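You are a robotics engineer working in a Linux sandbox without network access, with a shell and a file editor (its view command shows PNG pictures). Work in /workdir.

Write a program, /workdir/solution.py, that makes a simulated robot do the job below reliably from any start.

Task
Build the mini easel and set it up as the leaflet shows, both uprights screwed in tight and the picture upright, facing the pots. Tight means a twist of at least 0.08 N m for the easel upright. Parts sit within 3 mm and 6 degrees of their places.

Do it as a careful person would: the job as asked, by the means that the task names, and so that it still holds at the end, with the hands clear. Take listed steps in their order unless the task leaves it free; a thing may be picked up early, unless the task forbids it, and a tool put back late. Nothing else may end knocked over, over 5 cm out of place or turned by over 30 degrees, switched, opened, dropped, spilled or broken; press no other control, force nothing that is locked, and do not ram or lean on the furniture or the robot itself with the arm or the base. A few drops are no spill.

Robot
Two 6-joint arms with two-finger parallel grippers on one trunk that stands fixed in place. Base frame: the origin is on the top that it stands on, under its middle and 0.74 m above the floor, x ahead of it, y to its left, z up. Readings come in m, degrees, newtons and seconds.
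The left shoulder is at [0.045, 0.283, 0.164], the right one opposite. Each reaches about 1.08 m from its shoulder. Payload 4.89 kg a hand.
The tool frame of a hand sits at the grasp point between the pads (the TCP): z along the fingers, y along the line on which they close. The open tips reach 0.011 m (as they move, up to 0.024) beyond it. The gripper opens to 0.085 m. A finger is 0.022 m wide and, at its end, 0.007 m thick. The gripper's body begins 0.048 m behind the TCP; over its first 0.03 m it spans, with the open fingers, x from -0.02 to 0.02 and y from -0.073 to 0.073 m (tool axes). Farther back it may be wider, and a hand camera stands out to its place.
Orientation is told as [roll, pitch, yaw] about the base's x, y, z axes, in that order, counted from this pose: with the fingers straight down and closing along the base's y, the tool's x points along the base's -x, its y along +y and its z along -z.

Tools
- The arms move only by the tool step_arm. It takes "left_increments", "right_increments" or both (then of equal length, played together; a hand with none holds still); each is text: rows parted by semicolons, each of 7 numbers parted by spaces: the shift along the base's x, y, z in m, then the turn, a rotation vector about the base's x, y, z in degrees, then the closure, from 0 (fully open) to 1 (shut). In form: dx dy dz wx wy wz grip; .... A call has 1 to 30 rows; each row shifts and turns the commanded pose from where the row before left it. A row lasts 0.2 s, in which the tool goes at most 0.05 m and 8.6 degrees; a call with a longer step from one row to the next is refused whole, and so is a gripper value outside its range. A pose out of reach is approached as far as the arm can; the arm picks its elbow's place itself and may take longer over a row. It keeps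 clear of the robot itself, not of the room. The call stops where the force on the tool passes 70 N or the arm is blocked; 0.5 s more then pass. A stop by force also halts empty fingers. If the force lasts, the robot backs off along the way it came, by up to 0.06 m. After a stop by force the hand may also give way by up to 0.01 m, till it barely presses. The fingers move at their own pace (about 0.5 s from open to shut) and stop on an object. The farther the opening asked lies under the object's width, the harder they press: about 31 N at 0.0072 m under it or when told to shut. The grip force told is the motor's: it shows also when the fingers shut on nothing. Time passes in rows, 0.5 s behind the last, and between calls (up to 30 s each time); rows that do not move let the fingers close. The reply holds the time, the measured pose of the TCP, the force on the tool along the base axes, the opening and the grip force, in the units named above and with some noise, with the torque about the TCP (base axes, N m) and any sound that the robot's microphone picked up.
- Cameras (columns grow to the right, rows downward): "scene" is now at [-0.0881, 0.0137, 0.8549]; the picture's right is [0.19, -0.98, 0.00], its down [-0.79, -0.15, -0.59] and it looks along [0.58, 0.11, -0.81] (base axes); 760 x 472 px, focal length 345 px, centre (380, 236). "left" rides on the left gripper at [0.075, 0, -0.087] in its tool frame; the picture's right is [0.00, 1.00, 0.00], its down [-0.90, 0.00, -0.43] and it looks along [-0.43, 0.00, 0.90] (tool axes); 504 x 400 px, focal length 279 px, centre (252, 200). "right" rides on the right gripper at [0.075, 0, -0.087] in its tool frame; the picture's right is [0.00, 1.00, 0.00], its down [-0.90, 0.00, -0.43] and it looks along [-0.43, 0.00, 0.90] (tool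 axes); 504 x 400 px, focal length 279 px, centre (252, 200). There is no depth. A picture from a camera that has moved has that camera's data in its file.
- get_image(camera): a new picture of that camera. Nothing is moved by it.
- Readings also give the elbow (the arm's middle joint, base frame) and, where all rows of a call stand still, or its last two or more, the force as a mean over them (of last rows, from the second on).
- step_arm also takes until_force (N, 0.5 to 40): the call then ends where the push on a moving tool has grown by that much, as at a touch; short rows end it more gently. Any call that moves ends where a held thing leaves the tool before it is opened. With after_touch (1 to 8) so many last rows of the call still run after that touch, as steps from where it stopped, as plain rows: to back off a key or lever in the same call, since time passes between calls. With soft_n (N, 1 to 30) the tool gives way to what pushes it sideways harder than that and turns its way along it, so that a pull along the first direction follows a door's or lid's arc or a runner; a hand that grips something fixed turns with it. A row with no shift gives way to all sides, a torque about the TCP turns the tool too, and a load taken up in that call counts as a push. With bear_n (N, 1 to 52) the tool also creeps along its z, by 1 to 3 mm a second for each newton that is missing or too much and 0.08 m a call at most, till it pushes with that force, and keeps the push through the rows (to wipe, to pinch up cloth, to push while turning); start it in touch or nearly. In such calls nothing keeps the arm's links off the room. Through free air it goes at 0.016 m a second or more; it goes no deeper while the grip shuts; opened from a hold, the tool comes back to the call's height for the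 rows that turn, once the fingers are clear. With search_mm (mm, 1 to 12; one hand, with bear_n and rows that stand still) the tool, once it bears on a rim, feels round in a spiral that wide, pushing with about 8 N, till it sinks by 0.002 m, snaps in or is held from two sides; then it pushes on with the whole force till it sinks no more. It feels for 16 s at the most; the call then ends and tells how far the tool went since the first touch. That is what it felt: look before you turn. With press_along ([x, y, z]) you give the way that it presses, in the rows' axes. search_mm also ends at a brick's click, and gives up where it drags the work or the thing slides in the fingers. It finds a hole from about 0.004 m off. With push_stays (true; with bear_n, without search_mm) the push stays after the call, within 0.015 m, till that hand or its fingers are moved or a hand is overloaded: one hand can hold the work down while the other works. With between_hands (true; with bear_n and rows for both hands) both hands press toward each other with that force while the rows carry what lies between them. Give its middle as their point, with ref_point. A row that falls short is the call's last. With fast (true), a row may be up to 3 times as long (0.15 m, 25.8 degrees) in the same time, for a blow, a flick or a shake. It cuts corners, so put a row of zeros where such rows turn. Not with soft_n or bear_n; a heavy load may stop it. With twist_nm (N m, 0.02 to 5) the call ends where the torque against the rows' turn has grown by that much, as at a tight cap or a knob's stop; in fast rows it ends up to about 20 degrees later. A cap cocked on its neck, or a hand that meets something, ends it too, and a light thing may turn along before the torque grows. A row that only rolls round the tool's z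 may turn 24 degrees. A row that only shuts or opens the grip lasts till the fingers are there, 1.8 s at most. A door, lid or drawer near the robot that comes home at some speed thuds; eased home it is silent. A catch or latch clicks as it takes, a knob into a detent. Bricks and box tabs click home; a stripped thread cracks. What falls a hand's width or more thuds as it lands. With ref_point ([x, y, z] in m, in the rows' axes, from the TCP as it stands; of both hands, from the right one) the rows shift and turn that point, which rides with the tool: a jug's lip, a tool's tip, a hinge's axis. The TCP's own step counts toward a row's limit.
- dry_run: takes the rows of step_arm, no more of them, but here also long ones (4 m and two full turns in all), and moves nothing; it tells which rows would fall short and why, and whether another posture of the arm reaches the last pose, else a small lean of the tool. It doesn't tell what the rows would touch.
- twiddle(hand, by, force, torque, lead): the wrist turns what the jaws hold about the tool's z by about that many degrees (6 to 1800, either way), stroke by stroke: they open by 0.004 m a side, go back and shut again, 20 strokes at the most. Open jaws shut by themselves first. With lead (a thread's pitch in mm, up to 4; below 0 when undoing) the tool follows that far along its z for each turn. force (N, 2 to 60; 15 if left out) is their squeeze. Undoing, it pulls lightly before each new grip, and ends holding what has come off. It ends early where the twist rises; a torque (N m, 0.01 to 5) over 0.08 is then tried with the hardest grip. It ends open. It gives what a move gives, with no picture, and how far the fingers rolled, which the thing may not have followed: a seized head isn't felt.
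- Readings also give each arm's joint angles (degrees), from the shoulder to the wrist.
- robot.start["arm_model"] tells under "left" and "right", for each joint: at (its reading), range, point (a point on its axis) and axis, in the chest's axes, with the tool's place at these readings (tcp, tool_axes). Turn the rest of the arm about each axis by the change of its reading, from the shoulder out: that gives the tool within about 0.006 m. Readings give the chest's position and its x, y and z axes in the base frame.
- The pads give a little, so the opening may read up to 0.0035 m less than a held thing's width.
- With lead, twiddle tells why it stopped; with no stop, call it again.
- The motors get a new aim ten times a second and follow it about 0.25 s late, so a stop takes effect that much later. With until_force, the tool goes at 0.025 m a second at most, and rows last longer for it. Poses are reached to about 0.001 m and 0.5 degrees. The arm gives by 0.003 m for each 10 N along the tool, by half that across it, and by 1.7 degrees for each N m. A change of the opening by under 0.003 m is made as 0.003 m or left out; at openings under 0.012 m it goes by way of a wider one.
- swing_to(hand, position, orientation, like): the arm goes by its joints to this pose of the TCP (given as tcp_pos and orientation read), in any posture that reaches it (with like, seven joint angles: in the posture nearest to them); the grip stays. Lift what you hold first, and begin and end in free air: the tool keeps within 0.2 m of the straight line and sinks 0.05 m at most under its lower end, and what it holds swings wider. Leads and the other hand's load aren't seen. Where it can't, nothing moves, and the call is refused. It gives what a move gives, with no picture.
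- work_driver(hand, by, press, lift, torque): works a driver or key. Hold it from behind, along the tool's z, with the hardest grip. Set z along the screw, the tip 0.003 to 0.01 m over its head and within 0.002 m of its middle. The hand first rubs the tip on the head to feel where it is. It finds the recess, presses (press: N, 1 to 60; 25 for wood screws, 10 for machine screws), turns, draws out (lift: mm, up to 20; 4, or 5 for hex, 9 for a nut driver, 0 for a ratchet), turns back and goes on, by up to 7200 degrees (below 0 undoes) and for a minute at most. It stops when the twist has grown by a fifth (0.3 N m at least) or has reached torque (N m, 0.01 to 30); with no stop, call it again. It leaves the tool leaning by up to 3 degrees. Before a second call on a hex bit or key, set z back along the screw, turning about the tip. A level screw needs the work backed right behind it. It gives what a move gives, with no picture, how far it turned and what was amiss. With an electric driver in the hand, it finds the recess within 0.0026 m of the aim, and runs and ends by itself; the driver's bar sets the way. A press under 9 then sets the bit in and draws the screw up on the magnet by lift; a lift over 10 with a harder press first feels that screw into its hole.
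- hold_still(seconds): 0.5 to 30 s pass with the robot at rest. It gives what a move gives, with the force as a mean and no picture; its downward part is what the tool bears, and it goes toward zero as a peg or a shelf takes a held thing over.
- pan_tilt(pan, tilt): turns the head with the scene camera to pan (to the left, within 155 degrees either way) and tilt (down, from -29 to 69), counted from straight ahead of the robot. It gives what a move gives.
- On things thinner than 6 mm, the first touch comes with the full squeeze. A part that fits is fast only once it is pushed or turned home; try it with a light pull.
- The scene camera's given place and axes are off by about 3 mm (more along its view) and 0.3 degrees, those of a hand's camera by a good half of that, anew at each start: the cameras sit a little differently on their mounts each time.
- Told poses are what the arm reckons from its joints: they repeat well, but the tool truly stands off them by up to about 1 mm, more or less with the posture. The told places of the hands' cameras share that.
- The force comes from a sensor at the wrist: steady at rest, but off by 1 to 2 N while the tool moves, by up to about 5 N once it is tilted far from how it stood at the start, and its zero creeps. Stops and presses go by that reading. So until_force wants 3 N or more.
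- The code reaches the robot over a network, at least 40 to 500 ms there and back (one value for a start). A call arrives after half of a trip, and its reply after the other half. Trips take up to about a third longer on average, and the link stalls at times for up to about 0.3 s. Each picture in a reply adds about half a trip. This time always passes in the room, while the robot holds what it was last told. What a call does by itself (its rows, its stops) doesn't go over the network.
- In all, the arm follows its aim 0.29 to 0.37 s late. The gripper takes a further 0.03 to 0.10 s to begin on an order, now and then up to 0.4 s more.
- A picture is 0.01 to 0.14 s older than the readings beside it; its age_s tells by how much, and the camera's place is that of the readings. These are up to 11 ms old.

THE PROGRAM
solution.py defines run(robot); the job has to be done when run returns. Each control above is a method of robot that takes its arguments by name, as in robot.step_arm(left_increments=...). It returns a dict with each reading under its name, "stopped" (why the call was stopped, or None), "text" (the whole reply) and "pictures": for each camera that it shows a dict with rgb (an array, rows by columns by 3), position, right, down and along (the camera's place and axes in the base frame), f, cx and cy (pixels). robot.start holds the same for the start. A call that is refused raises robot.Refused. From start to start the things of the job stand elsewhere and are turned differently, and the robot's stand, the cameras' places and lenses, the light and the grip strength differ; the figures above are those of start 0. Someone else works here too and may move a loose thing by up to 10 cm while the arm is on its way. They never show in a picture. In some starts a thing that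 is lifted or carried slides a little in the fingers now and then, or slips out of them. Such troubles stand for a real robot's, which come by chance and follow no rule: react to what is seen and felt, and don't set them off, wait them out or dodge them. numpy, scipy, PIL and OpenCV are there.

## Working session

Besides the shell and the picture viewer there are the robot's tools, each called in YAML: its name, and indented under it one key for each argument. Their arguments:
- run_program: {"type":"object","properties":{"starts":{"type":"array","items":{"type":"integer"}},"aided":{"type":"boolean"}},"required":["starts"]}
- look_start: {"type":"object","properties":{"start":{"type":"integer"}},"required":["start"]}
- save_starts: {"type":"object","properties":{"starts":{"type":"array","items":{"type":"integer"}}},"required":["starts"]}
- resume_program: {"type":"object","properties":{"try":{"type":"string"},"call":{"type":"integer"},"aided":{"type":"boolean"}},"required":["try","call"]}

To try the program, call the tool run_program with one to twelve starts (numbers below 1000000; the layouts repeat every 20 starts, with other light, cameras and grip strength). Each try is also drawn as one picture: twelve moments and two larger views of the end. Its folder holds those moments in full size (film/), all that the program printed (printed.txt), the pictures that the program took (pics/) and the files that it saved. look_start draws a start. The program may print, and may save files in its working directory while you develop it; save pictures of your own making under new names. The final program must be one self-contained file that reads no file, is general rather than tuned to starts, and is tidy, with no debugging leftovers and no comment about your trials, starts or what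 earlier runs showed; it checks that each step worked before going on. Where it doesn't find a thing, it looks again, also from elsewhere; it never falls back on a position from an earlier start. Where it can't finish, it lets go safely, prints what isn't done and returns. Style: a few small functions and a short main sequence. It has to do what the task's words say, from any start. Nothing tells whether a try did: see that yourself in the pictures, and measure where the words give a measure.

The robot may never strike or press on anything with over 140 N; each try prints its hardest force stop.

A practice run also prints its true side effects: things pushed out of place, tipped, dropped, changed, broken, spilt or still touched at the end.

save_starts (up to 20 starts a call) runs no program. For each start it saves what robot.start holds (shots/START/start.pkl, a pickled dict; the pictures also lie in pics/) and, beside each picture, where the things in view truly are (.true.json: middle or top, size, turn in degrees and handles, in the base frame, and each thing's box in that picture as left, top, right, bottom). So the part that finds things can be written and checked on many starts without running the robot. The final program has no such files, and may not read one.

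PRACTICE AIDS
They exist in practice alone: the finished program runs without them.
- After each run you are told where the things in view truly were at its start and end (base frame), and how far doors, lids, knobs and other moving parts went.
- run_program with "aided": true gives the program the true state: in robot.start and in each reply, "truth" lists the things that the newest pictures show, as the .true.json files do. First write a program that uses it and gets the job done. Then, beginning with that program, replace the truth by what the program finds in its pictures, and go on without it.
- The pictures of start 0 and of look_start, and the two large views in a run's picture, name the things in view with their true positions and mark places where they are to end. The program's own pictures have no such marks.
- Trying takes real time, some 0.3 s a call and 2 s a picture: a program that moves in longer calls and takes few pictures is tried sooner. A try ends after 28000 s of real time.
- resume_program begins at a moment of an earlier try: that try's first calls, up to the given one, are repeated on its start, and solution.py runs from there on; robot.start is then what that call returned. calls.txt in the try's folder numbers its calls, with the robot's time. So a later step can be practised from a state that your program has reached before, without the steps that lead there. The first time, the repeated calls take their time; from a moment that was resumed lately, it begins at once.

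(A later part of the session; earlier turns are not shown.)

```bash
cd /workdir; ls; wc -l src/*.py; cat src/a_geo.py src/b_parts.py
```

```text
__pycache__
all_truth.txt
base0.py
base1.py
diag.py
dv.py
dv2.py
dvdraw.py
ed.py
kin.py
lay.py
lg.sh
lib.py
lib.sh
log.txt
m.sh
mk.sh
mk2.sh
mock.py
mock0.py
mont.py
old
ov.py
pics
runs
shape.py
shots
slides.py
solution.py
src
st.py
start0
supp.py
t1.py
t10.py
t11.py
t2.py
t20.py
t21.py
t22.py
t23.py
t3.py
t4.py
t5.py
t6.py
t7.py
t8.py
t9.py
tm.py
view
  194 src/a_geo.py
  109 src/b_parts.py
   95 src/c_robot.py
  202 src/d_arm.py
  249 src/e_see.py
  214 src/f_bench.py
  303 src/g_handle.py
   63 src/h_main.py
   69 src/x_debug.py
   18 src/y_drop.py
    6 src/y_room.py
 1522 total
"""Builds the mini easel of the leaflet with two arms.

Lengths are in mm, angles in degrees, and a pose is a 4 x 4 matrix in the robot's base frame.
Every part has a shape model. It is found by its colour, measured by fitting the model's
outline to the pictures, and moved along paths that are checked against all other models.
"""
from contextlib import suppress
from copy import copy
from functools import cached_property, lru_cache
from itertools import chain, islice, product

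import cv2
import numpy as np
from scipy.spatial import ConvexHull
from scipy.spatial.distance import cdist
from scipy.spatial.transform import Rotation

X, Y, Z = np.eye(3)
SAME = np.eye(4)
inv, norm = np.linalg.inv, np.linalg.norm


class Trouble(Exception):
    """A step did not go as planned."""


class NoRoom(Trouble):
    """An arm has no room for what it should do."""


class Slipped(Trouble):
    """A thing has left the fingers."""


class BadHold(Trouble):
    """A thing sits in the fingers so that it has to be taken anew."""


# ---------------------------------------------------------------- poses

def unit(v):
    return v / np.maximum(norm(v, axis=-1, keepdims=True), 1e-9)


def pose(rotation=np.eye(3), position=(0, 0, 0)):
    out = np.eye(4)
    out[:3, :3], out[:3, 3] = rotation, position
    return out


def shift(x=0, y=0, z=0):
    return pose(position=(x, y, z))


def turn(axis, degrees):
    return pose(Rotation.from_rotvec(axis * degrees, degrees=True).as_matrix())


def axes(z, x, position=(0, 0, 0)):
    """The pose with this z axis and an x axis as near to x as can be."""
    z = unit(np.array(z, float))
    x = unit(x - np.dot(x, z) * z)
    return pose(np.column_stack([x, np.cross(z, x), z]), position)


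def nudge(step):
    """The pose of a shift (first three numbers) and a rotation vector (last three)."""
    return pose(Rotation.from_rotvec(step[3:], degrees=True).as_matrix(), step[:3])


def stepped(frame, step):
    """The frame after a shift and a turn about its origin, both along the base's axes."""
    return pose(nudge(step)[:3, :3] @ frame[:3, :3], frame[:3, 3] + step[:3])


def as_step(frame):
    return np.r_[frame[:3, 3], Rotation.from_matrix(frame[:3, :3]).as_rotvec(degrees=True)]


def between(start, end):
    """The shift and the turn from one pose to another, along the base's axes."""
    return as_step(pose(end[:3, :3] @ start[:3, :3].T, end[:3, 3] - start[:3, 3]))


def apply(frame, points):
    return np.asarray(points, float) @ np.swapaxes(frame[..., :3, :3], -1, -2) + frame[..., None, :3, 3]


def angle(a, b):
    return np.degrees(np.arccos(np.clip((unit(a) * unit(b)).sum(-1), -1, 1)))


def heading(frame):
    return np.degrees(np.arctan2(frame[1, 0], frame[0, 0]))


DOWN = pose(np.diag([-1.0, 1.0, -1.0]))


# ---------------------------------------------------------------- shapes

class Solid:
    """A convex piece of a thing, given by its corners."""

    def __init__(self, corners, colour=None, is_round=False, frame=SAME):
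        corners = np.array(corners, float)
        low, high = corners.min(0), corners.max(0)
        self.corners, self.colour, self.is_round = apply(frame, corners), colour, is_round
        self.planes = np.unique(ConvexHull(self.corners).equations.round(5), axis=0)
        self.frame, self.half = frame @ shift(*(low + high) / 2), (high - low) / 2

    def distance(self, frame, points):
        """Signed distance of points from the box or cylinder that encloses this piece."""
        local = np.abs(apply(inv(frame @ self.frame), points))
        x, y, z = (local[..., i] - self.half[i] for i in range(3))
        if self.is_round:
            x = np.hypot(local[..., 0], local[..., 1]) - self.half[0]
            y = np.minimum(x, 0)
        outside = np.sqrt(np.maximum(x, 0) ** 2 + np.maximum(y, 0) ** 2 + np.maximum(z, 0) ** 2)
        return outside + np.minimum(np.maximum(np.maximum(x, y), z), 0)

    def hides(self, frame, eye, points):
        """Which of the points lie behind this piece, seen from the eye."""
        eye, points = apply(inv(frame), [eye])[0], apply(inv(frame), points)
        start = self.planes[:, :3] @ eye + self.planes[:, 3] + 0.3
        rate = (points - eye) @ self.planes[:, :3].T
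        cross = -start / np.where(np.abs(rate) < 1e-9, 1e-9, rate)
        enter = np.where(rate < -1e-9, cross, 0).max(1)
        leave = np.where(rate >= -1e-9, cross, 1).min(1)
        return np.maximum(enter, 0) < np.minimum(leave, 1)

    def skin(self, gap=13):
        """Points on the enclosing box or cylinder."""
        grid = [np.linspace(-1, 1, int(np.ceil(2 * h / gap)) + 1) for h in self.half]
        points = np.array(list(product(*grid)))
        points = points[np.abs(points).max(1) == 1]
        if self.is_round:
            points[:, :2] = unit(points[:, :2]) * np.abs(points[:, :2]).max(1, keepdims=True)
        return apply(self.frame, points * self.half)


def block(xs, ys, zs, colour=None, frame=SAME):
    return Solid(list(product(xs, ys, zs)), colour, frame=frame)


def circle(radius, count=40):
    angles = np.arange(count) * 2 * np.pi / count
    return radius * np.column_stack([np.cos(angles), np.sin(angles), np.zeros(count)])


def lathed(profile, colour=None, frame=SAME):
    """A round piece from its (radius, height) pairs."""
    return Solid(np.vstack([circle(r) + z * Z for r, z in profile]), colour, True, frame)


class Thing:
    """A rigid thing and its pose, which is None until it is found.

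    holes: the rims of its holes, as (x, y, z, radius, facing); mark: a grey or blue spot that tells its ends apart;
    rests: the ways in which it may lie, the usual one first; raised: how high over the table it usually lies;
    twins: the turns that leave it as it is; grasps: tool poses in its frame with the widths there, the best first.
    """

    def __init__(self, name, solids, holes=(), mark=None, rests=(SAME,), raised=5, twins=(SAME,), grasps=()):
        self.name, self.solids, self.holes, self.mark = name, solids, holes, mark
        self.twins, self.grasps, self.pose = np.array(twins), grasps, None
        self.corners = np.vstack([solid.corners for solid in solids])
        self.rests = [shift(z=(5 if rank else raised) - apply(rest, self.corners)[:, 2].min()) @ rest for rank, rest in enumerate(rests)]
        self.middle = (self.corners.min(0) + self.corners.max(0)) / 2
        self.radius = norm(self.corners - self.middle, axis=1).max()
        self.colours = {solid.colour for solid in solids}

    @cached_property
    def skin(self):
        return np.vstack([solid.skin() for solid in self.solids])

    def at(self, frame):
        """A copy of it in that pose."""
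        other = copy(self)
        other.pose = frame
        return other

    def centre(self):
        return apply(self.pose, [self.middle])[0]

    def turned(self, change):
        """Its pose after a turn about its middle."""
        return shift(*self.centre()) @ change @ shift(*-self.centre()) @ self.pose

    def levelled(self):
        """Its pose with the most nearly upright of its axes quite upright."""
        axis = self.pose[:3, np.abs(self.pose[2, :3]).argmax()]
        axis = axis * np.sign(axis[2])
        return self.turned(turn(unit(np.cross(axis, Z)), angle(axis, Z)))


# ---------------------------------------------------------------- the kit

# The parts have their origin underneath and stand as in the finished easel, whose front is -y.
BASE_TOP, ROD_LENGTH, STUD_LENGTH, PITCH = 26, 222, 7, 1.25
ROD_TOP = BASE_TOP + ROD_LENGTH

# The leaflet's steps in their order: each part's place on the base, and how far above it the way is free.
STEPS = {
    'upright 1': ((-55, 45, BASE_TOP), STUD_LENGTH),
    'upright 2': ((55, 45, BASE_TOP), STUD_LENGTH),
    'collar 1': ((-55, 45, BASE_TOP), ROD_TOP - BASE_TOP),
    'collar 2': ((55, 45, BASE_TOP), ROD_TOP - BASE_TOP),
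    'ledge': ((0, 45, 50), ROD_TOP - 50),
    'canvas': ((0, 26.2, 72), ROD_TOP - 72),
    'clamp': ((0, 45, 202), ROD_TOP - 202 + 8),
    'crest': ((0, 45, 237), ROD_TOP - 237),
    'beaker': ((-75, -40, 16), 10),
    'tub': ((75, -40, 16), 10),
}


def finger_tip(opening):
    """How far the finger tips reach beyond the TCP."""
    return np.sqrt(57.5 ** 2 - (opening / 2 - 5.5) ** 2) - 33


def grasp(point, width, tilt=0, yaw=0, beyond=0):
    """A grasp across y whose finger tips end beyond the point; a positive tilt lifts the camera."""
    return shift(*point) @ turn(Z, yaw) @ turn(Y, tilt) @ DOWN @ shift(z=beyond - finger_tip(width)), width


def make_parts():
    def bores(height, radius, xs=(-55, 55)):
        return [(x, 0, z, radius, facing) for x in xs for z, facing in ((height, 1), (0, -1))]

    def from_above(xs, y, z, width, tilts=(0,), roll=0):
        """Grasps across a long part that is rolled so, with the finger tips down to z."""
        return [(turn(X, -roll) @ grasp((x * way, y, z + 11 * abs(np.sin(np.radians(tilt)))), width, tilt, 90 - 90 * way)[0], width)
                for tilt in tilts for x in xs for way in (1, -1)]

    def rolled(*rolls):
        return [SAME] + [turn(X, roll) for roll in rolls]

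    spins, ends, leans = [turn(Z, yaw) for yaw in range(0, 360, 15)], (45, -45), (0, 30, -30)
    lying = turn(Y, 90)
    sockets = [(*STEPS[name][0][:2], BASE_TOP, radius, 1)
               for name, radius in (('upright 1', 4), ('upright 2', 4), ('beaker', 22.75), ('tub', 22.75))]
    arch = [(x, y, z) for x, rise, _ in circle(72)[:21] for y in (-14, 14) for z in (0, 16 + rise * 16 / 72)]
    stretcher = [(x * (90 - a), y * (8.5 - b), 65 + z * (65 - c)) for x, y, z in product((-1, 1), repeat=3) for a, b, c in 1.2 * (1 - np.eye(3))]
    rod = dict(solids=[lathed([(8, 0), (8, ROD_LENGTH - 6), (5, ROD_LENGTH)], 'wood'),
                       lathed([(3, -STUD_LENGTH), (4, 1 - STUD_LENGTH), (4, 0)], 'steel')],
               mark=(0, 0, -3), rests=[lying], raised=12, twins=spins,
               grasps=[grasp((0, 0, ROD_LENGTH - 33), 16), *[grasp((0, 0, 110), 16, 90, beyond=depth) for depth in (11, 6)]])
    collar = dict(solids=[lathed([(22, 0), (22, 24)], 'green')], holes=bores(24, 8.3, [0]), rests=[SAME, lying],
                  twins=spins + [spin @ shift(z=24) @ turn(X, 180) for spin in spins],
                  grasps=[grasp((0, 0, z), 44, tilt, beyond=8.5) for z, tilt in [*product((19, 23), (55, 65)), (14, 0), (16, 30), (12, 90)]])
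    pot = dict(rests=[SAME, lying, turn(X, 180)], twins=spins,
               grasps=[grasp((0, 0, 39), 44, tilt, beyond=13) for tilt in (15, 30, -15, -30, 45, -45, 60)]
               + [grasp((0, 0, z), 44, tilt, beyond=13) for z, tilt in ((23, 90), (23, -90), (14, 130), (14, -130))])
    parts = [
        Thing('base', [block((-120, 120), (-75, 75), (0, BASE_TOP), 'wood')], sockets, raised=0),
        Thing('canvas', [Solid(stretcher, 'white')], mark=(0, -9, 35), rests=rolled(90, -90), raised=9,
              grasps=from_above([-12], 0, 100, 17, (0, 25, -25))),
        Thing('ledge', [block((-90, 90), (-36, 18), (0, 22), 'wood'), block((-90, 90), (-36, -29.5), (20, 31), 'wood')],
              bores(22, 8.6), rests=rolled(190, 90, -90), raised=19,
              grasps=from_above([41], -9, 3.5, 54, (55, 62)) + from_above(ends, 9, -17, 54, leans, 180)
              + from_above(ends, -11, -10, 22, leans, 90) + from_above(ends, 15.5, 10, 31, leans, -90)
              + from_above([0], -32.75, 22.5, 6.5) + from_above(ends, -9, 4, 54)),
        Thing('crest', [Solid(arch, 'wood')], rests=rolled(90, 180), raised=21, twins=[SAME, turn(Z, 180)],
              grasps=(from_above((0, 25), 0, 6, 28, (0, 20, -20)) + from_above(ends, 0, 6, 28, leans)
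                      + from_above(ends, 0, -22, 28, leans, 180) + from_above((30, -30), -15.5, -9, 31, leans, 90)
                      + from_above((30, -30), 15.5, -9, 31, leans, -90))[::2]),
        Thing('upright 1', **rod), Thing('upright 2', **rod),
        Thing('clamp', [block((-72, 72), (-37, 14), (0, 12), 'green'), block((-25, 25), (-37, -32), (-8, 2), 'green')],
              bores(12, 8.8), rests=rolled(180, 90, -90), raised=4,
              grasps=from_above((0, 25, -25, 50), -11.5, 2.5, 51, (0, 20, -20)) + from_above(ends, 11.5, -9.5, 51, leans, 180)
              + from_above(ends, -6, -12, 12, leans, 90) + from_above(ends, 6, 10, 12, leans, -90)),
        Thing('collar 1', **collar), Thing('collar 2', **collar),
        Thing('beaker', [lathed([(21, 0), (22, 1.5), (22, 55)], 'blue')], [(0, 0, 55, 19, 1)], **pot),
        Thing('tub', [lathed([(21, 0), (22, 1.5), (22, 35)], 'pink'), lathed([(23, 35), (23, 45), (21.5, 46.5)], 'white')], **pot),
    ]
    return {part.name: part for part in parts}


def make_leaflet():
    """The leaflet on its stand, with grasps along its upper edge."""
    panel = shift(0, -96.5, 0) @ turn(X, -30)
    grasps = [grasp((x, 1.5, 290), 3, tilt, yaw, beyond=8)
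              for x in (0, -70, 70, -180, 180) for tilt in (-60, -30, 0, 30, 60) for yaw in (0, 180)]
    return Thing('leaflet', [block((-210, 210), (-96.5, 96.5), (0, 3), 'white'),
                             block((-210, 210), (0, 3), (0, 305), 'white', panel)],
                 raised=0, grasps=[(panel @ tool, width) for tool, width in grasps])


def make_boards():
    """The boards that the kit is laid out on, each counted from the table under the part that marks it."""
    cradles = [block((x - 4, x + 4), (46, 121), (9, 25)) for x in (-70, 70)]
    rails = [block((-115, 20), (y - 4, y + 4), (9, 21)) for y in (-103, -184)]
    return {'ledge': Thing('board', [block((-140, 140), (-116, 124), (-20, 9)), *cradles]),
            'canvas': Thing('board', [block((-120, 120), (-248, 32), (-20, 9)), block((-60, 60), (-16, 16), (9, 25)), *rails])}


def make_room(edge):
    """The robot's middle post and, counted from the table's right edge, the pillar, the low wall and the socket bar."""
    walls = [block((186, 342), (-150, -6), (-100, 1000), 'white'), block((160, 390), (-400, -120), (-100, 330), 'white')]
    return [Thing('post', [lathed([(55, 0), (55, 240)])]).at(SAME), Thing('pillar', walls).at(shift(y=edge)),
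            Thing('bar', [block((-180, -134), (0, 750), (0, 250))]).at(shift(y=edge))]
```

```bash
cd /workdir; cat src/c_robot.py src/d_arm.py
```

```text
# ---------------------------------------------------------------- the robot's own shape

@lru_cache(None)
def hand_solids(opening):
    """Pads, finger linkages and palm in the tool frame."""
    y, tip = opening / 2, finger_tip(opening)
    solids = []
    for side in (-1, 1):
        pad = product((-11, 11), (y, y + 7.5), (tip - 37.5, tip))
        back = [(x, y + out, tip - up) for x in (-13.5, 13.5) for out, up in ((7, 16), (2, 38), (2, 50), (31, 45), (32, 56))]
        link = [(x, out, z) for x in (-19.5, 19.5) for out, z in
                ((y + 2, tip - 41), (y + 13, tip - 40), (y + 32, tip - 54), (62 + y / 7, -60 - y / 2), (62, -93), (7, -80))]
        solids += [Solid(np.array(list(corners)) * (1, side, 1)) for corners in (pad, back, link)]
    return solids + [block((-20, 20), (-37, 37), (-95, -56)), block((-36, 36), (-37, 37), (-95, -68))]


@lru_cache(None)
def hand_balls(opening):
    """Balls (x, y, z, radius) that fill the hand, with a margin that grows away from the tips."""
    balls = []
    for solid in hand_solids(opening):
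        ends = solid.corners[ConvexHull(solid.corners).simplices]
        shares = np.array([s for s in product(range(4), repeat=3) if sum(s) == 3]) / 3
        points = np.vstack([solid.corners, (shares @ ends).reshape(-1, 3)])
        points = points[np.unique((points // 9).astype(int), axis=0, return_index=True)[1]]
        points = np.unique(np.vstack([solid.corners, points]), axis=0)
        balls += [(*point, np.clip(-point[2] / 10, 1, 5)) for point in points]
    balls += [(0, 0, z, 43) for z in range(-180, -100, 15)]
    balls += [(82, 0, z, 21) for z in (-92, -103)] + [(x, 0, -115, 16) for x in (45, 62)]
    balls += [(-43, y, z, 18) for y in (-8, 8) for z in (-92, -108)]
    return np.array(balls)


def hand_at(tool, opening):
    """A hand as an obstacle."""
    return Thing('hand', hand_solids(round(np.clip(opening, 0, 85)))).at(tool)


def arm_balls(side, tools):
    """For tool poses: the arm's ball centres, their radii, the wrist's roll and the joints' slack."""
    x, z = tools[:, :3, 0], tools[:, :3, 2]
    foot, wrist = np.array([60, side * 420, 164]), tools[:, :3, 3] - 242 * z
    away = np.hypot(*(wrist - foot)[:, :2].T)
    pan = np.arctan2(*(wrist - foot)[:, 1::-1].T) + side * np.arcsin(134 / np.maximum(away, 134))
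    ahead = np.column_stack([np.cos(pan), np.sin(pan), 0 * pan])
    inward = -side * np.cross(Z, ahead)
    knuckle = unit(side * np.cross(inward, z))
    bend = wrist - 100 * knuckle
    fore = bend - 127 * inward
    out, up = ((fore - foot) * ahead).sum(1), (fore - foot)[:, 2]
    reach = np.hypot(out, up)
    lift = np.arctan2(out, up) - np.arccos(np.clip((425 ** 2 + reach ** 2 - 392 ** 2) / (850 * reach), -1, 1))
    upper = np.sin(lift)[:, None] * ahead + np.cos(lift)[:, None] * Z
    shoulder = foot + 138 * inward
    elbow = shoulder + 425 * upper
    tubes = [(shoulder + 20 * inward, shoulder - 60 * inward, 60, 3), (shoulder, shoulder + 100 * upper, 58, 5),
             (shoulder + 125 * upper, elbow, 50, 10), (elbow + 15 * inward, elbow - 131 * inward, 60, 4),
             (elbow - 131 * inward, fore, 56, 10), (fore - 20 * inward, bend, 44, 4),
             (bend - 20 * knuckle, wrist, 44, 4), (wrist - 20 * z, wrist + 50 * z, 44, 3)]
    centres = np.stack([a + (b - a) * t for a, b, _, count in tubes for t in np.linspace(0, 1, count)], 1)
    radii = np.concatenate([[radius + 6] * count for _, _, radius, count in tubes])
    roll = np.degrees(np.arctan2((np.cross(x, knuckle) * z).sum(1), -(knuckle * x).sum(1)))
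    square = np.degrees(np.arccos(np.abs((z * inward).sum(1)).clip(0, 1)))
    slack = np.min([(805 - reach) / 2, (reach - 170) / 2, (away - 190) / 2, square - 22, 170 - np.abs(roll)], axis=0)
    return centres, radii, roll, slack


def gaps(centres, radii, things, table=True):
    """The room that each ball leaves to the things and the table, up to 40 mm."""
    room = np.minimum(centres[..., 2] - radii + (0 if table else 99), 40)
    for thing in things:
        near = norm(centres - thing.centre(), axis=-1) - radii < thing.radius + 40
        if near.any():
            distance = np.full(near.shape, np.inf)
            distance[near] = np.min([solid.distance(thing.pose, centres[near]) for solid in thing.solids], axis=0)
            room = np.minimum(room, distance - radii)
    return room


def glide(start, end, laps=0, pace=40):
    """Poses from start to end, eased at both ends; the turn about the vertical may take extra laps."""
    change = Rotation.from_matrix(end[:3, :3] @ start[:3, :3].T)
    yaw = (np.degrees(2 * np.arctan2(*change.as_quat()[2:])) + 180) % 360 - 180 + 360 * laps
    tip = (Rotation.from_rotvec(-yaw * Z, degrees=True) * change).as_rotvec(degrees=True)
    travel = end[:3, 3] - start[:3, 3]
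    rows = max(norm(travel) / pace, np.hypot(yaw, norm(tip)) / 7.5)
    count = int(np.ceil(rows + 2)) if rows > 0.3 else 1
    speed = np.minimum(np.minimum(np.arange(count) + 1, count - np.arange(count)), 3)
    share = (np.cumsum(speed) / speed.sum())[:, None]
    turns = Rotation.from_rotvec(share * yaw * Z, degrees=True) * Rotation.from_rotvec(share * tip, degrees=True)
    poses = np.tile(start, (count, 1, 1))
    poses[:, :3, :3], poses[:, :3, 3] = turns.as_matrix() @ start[:3, :3], start[:3, 3] + share * travel
    return poses


# ---------------------------------------------------------------- moving

def camera_pose(picture):
    turned = np.column_stack([picture[key] for key in ('right', 'down', 'along')])
    return pose(Rotation.from_matrix(turned).as_matrix(), 1000 * np.array(picture['position']))


class Arm:
    """One arm: its readings, the room that it has, and its moves."""

    def __init__(self, robot, name):
        self.robot, self.name, self.side = robot, name, 1 if name == 'left' else -1
        self.held, self.hold = None, None   # the thing in the fingers and its pose in the tool frame
        self.other, self.width = None, 85
        self.mishaps = []                   # the tool poses at which something went wrong
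        self.read(robot.start)
        self.home = shift(500, self.side * 330, 380) @ DOWN
        self.eye = inv(self.pose) @ camera_pose(robot.start['pictures'][name])
        self.mount = SAME                   # how far the camera truly sits from its told place

    def read(self, reply):
        turned = Rotation.from_euler('xyz', reply[self.name + '_orientation'], degrees=True)
        self.pose = pose(turned.as_matrix(), 1000 * np.array(reply[self.name + '_tcp_pos'])) @ DOWN
        self.opening = 1000 * reply[self.name + '_opening']
        self.force = np.array(reply[self.name + '_wrist_force'])
        if self.held and self.opening < self.grip_width - 4.5:
            self.held.pose, self.held = None, None
        if self.held:
            self.held.pose = self.pose @ self.hold

    def call(self, control, **arguments):
        """Calls a control of the robot and reads the reply."""
        try:
            reply = getattr(self.robot, control)(**arguments)
        except self.robot.Refused as refusal:
            raise Trouble('a move was refused: %s' % refusal)
        held = self.held
        self.read(reply)
        if held and not self.held:
            raise Slipped('the %s slipped out of the fingers' % held.name)
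        return reply

    def unfold(self):
        """Brings an arm that starts in an unusual posture into the usual one, by way of standing upright."""
        start = self.robot.start
        model, joints = start['arm_model'][self.name], start[self.name + '_joint angles']
        if norm(self.balls(self.pose)[0][22] - 1000 * np.array(start[self.name + '_elbow'])) < 40:
            return
        stations = np.array([joints, (joints[0], -15, 0, 40, 25, 90, joints[0]), (0, -15, 0, 40, 25, 90, 0), (0, -20, 0, 80, 60, 90, 0)])
        for joints in np.concatenate([np.linspace(*pair, 5)[1:] for pair in zip(stations, stations[1:])]):
            tool = SAME
            for point, axis, change in zip(np.array(model['point']), np.array(model['axis']), joints - model['at']):
                tool = tool @ shift(*point) @ turn(axis, change) @ shift(*-point)
            tool = shift(*start['chest position']) @ tool @ pose(np.transpose(model['tool_axes']), model['tcp']) @ DOWN
            with suppress(Trouble):
                self.call('swing_to', hand=self.name, position=list(tool[:3, 3]), like=list(joints),
                          orientation=list(Rotation.from_matrix(tool[:3, :3]).as_euler('xyz', degrees=True)))

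    def balls(self, tool):
        """The arm with its wrist and camera at this tool pose, coarsely."""
        centres, radii = arm_balls(self.side, tool[None])[:2]
        return np.vstack([centres[0], apply(tool, [(0, 0, -130), (70, 0, -100), (-40, 0, -100)])]), np.r_[radii, 45, 35, 22]

    def room(self, tools, things, opening=None, load=None, beside=None, snug=False):
        """For each tool pose, the least room left to things, the table, both arms and the joints' limits.

        load: points of a held thing in the tool frame; beside: the other arm's tool pose, if not the present one.
        The arm's links count their room threefold, and with snug so do the finger tips.
        """
        tools = np.reshape(tools, (-1, 4, 4))
        links, sizes, _, slack = arm_balls(self.side, tools)
        hand = hand_balls(round(np.clip(self.width if opening is None else opening, 0, 85)))
        weights = np.r_[np.full(len(sizes), 3), np.where(snug & (hand[:, 2] > -10), 3, 1)]
        if load is not None:
            hand = np.vstack([hand, np.column_stack([load, np.full(len(load), 2)])])
            weights = np.r_[weights, np.ones(len(load))]
        centres, radii = np.hstack([links, apply(tools, hand[:, :3])]), np.r_[sizes, hand[:, 3]]
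        beside = self.other.pose if beside is None else beside
        free = gaps(centres, radii, [*things, hand_at(beside, self.other.opening)]) * weights
        few, (others, other_radii) = np.r_[0:len(sizes), len(sizes):len(radii):7], self.other.balls(beside)
        apart = cdist(centres[:, few].reshape(-1, 3), others).reshape(len(tools), len(few), -1) - other_radii - radii[few, None]
        ends = few[len(sizes) - 7:]
        own = norm(centres[:, ends, None] - links[:, None, :18], axis=-1) - sizes[:18] - radii[ends, None]
        return np.min([3 * slack, free.min(1), apart.min((1, 2)), own.min((1, 2)) - 25], axis=0)

    def doubts(self, tools):
        """For each tool pose, how often something went wrong in a like one."""
        return sum((norm(tools[:, :2, 3] - mishap[:2, 3], axis=1) < 30) & (norm(tools[:, :3, :3] - mishap[:3, :3], axis=(1, 2)) < 0.6)
                   for mishap in self.mishaps)

    def leg(self, start, end, pace=40):
        """The poses from start to end that keep the wrist's roll within its range, or None."""
        for poses in sorted((glide(start, end, laps, pace) for laps in (0, -1, 1)), key=len):
            roll = arm_balls(self.side, np.concatenate([start[None], poses]))[2]
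            if np.abs(np.diff(roll)).max() < 40:
                return poses

    def ways(self, start, goal):
        """Chains of poses from start to goal: straight, over the things, by a place in between, or by a side step."""
        def over(first, last, height, *midway):
            lifted = [shift(z=max(0, height - frame[2, 3])) @ frame for frame in (first, last)]
            return [first, lifted[0], *midway, lifted[1], last]

        heights = np.arange(min(start[2, 3], goal[2, 3]) + 45, 520, 45)
        yield [start, goal]
        for height in heights:
            yield over(start, goal, height)
        for height, (x, y), like in product(heights[::2], [(620, 150), (480, 330)], (start, goal)):
            yield over(start, goal, height, shift(x, self.side * y, height) @ turn(Z, heading(like @ turn(Z, 90)) - 90) @ turn(X, 180))
        for *step, height in np.random.default_rng(0).uniform(-1, 1, (80, 7)) * (160, 160, 80, 30, 30, 30, 250):
            yield [start, *over(stepped(start, step), goal, 250 + height)]
            yield [*over(start, stepped(goal, step), 250 + height), goal]

    def route(self, goal, things):
        """The first way to the goal with ample room, else the roomiest free one, else None."""
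        things = [thing for thing in things if thing is not self.held]
        load = apply(self.hold, self.held.skin) if self.held else None
        ends, best = np.array([self.pose, goal]), (-np.inf, None)
        end_room = self.room(ends, things, load=load)

        def spare(first, last):
            """How much room a leg lacks: 25 mm are wanted, but less near the ends of the route."""
            poses = self.leg(first, last, 15)
            if poses is None:
                return -np.inf
            room = self.room(poses, things, load=load)
            wanted = (end_room - 3 + 0.15 * norm(poses[:, None, :3, 3] - ends[:, :3, 3], axis=-1)).min(1)
            return (room - np.minimum(25, wanted)).min() if room.min() >= min(3, end_room[0] - 1) else -np.inf

        for rank, way in enumerate(self.ways(*ends)):
            pairs, worth = [(a, b) for a, b in zip(way, way[1:]) if not np.allclose(a, b)] or [ends], -rank / 20
            if worth <= best[0]:
                break
            for pair in pairs:
                worth = min(worth, spare(*pair) - rank / 20) if worth > best[0] else -np.inf
            if worth > best[0]:
                best = worth, np.concatenate([self.leg(*pair) for pair in pairs])
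        return best[1]

    def play(self, poses, **guards):
        """Sends the poses as rows, and tells why the arm stopped early, if it did."""
        grip = np.clip(1 - self.width / 85, 0, 1)
        for first in range(0, len(poses), 30):
            path = [self.pose, *poses[first:first + 30]]
            rows = [np.r_[between(a, b) * ([0.001] * 3 + [1] * 3), grip] for a, b in zip(path, path[1:])]
            text = '; '.join(' '.join('%.6f' % value for value in row) for row in rows)
            stopped = self.call('step_arm', **{self.name + '_increments': text}, **guards)['stopped']
            if stopped:
                return stopped

    def line(self, goal, pace=40, **guards):
        return self.play(glide(self.pose, goal, pace=pace), **guards)

    def settle(self, goal):
        """Comes down on a near pose in slow moves, for the arm ignores very small corrections. Tells whether it got there."""
        if self.pose[2, 3] < goal[2, 3] + 6:
            self.line(shift(z=7) @ goal, 10)
        return not (self.line(shift(z=3) @ goal, 3, until_force=8) or self.line(goal, 2))

    def travel(self, goal, things):
        """Goes to the goal round the things, and tells whether there was a way."""
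        poses = self.route(goal, things)
        if poses is None:
            return False
        stopped = self.play(poses)
        miss = between(self.pose, goal)
        if stopped or norm(miss[:3]) > 8 or norm(miss[3:]) > 4:
            raise Trouble('the %s arm did not get there (%s)' % (self.name, stopped))
        return True

    def fingers(self, width):
        self.width = width
        self.play([self.pose])

    def take(self, thing, width):
        """Shuts the fingers, and tells whether they hold something of that width."""
        self.fingers(0)
        if width - min(4.5, width * 0.7) < self.opening < width + 3:
            self.held, self.hold, self.grip_width = thing, inv(self.pose) @ thing.pose, width
        return self.held is thing

    def release(self, spare=14):
        self.held = None
        self.fingers(self.opening + spare)

    def sight(self, tool, points, things):
        """The share of the points that the camera would show from this tool pose, clear of the fingers."""
        camera = tool @ self.eye
        x, y, depth = apply(inv(camera), points).T
        seen = (np.abs(x) < 0.85 * depth) & (y > -0.68 * depth) & (y < 0.13 * depth)
        for thing in things:
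            frame = tool @ self.hold if thing is self.held else thing.pose
            for solid in thing.solids:
                seen &= ~solid.hides(frame, camera[:3, 3], points)
        return seen.mean()


def viewpoint(target, distance, yaw=0, tilt=0):
    """The tool pose that shows the target well, from that distance."""
    return shift(*target) @ turn(Z, yaw) @ turn(Y, tilt) @ DOWN @ shift(0.2 * distance - 75, 0, 87 - distance)
```

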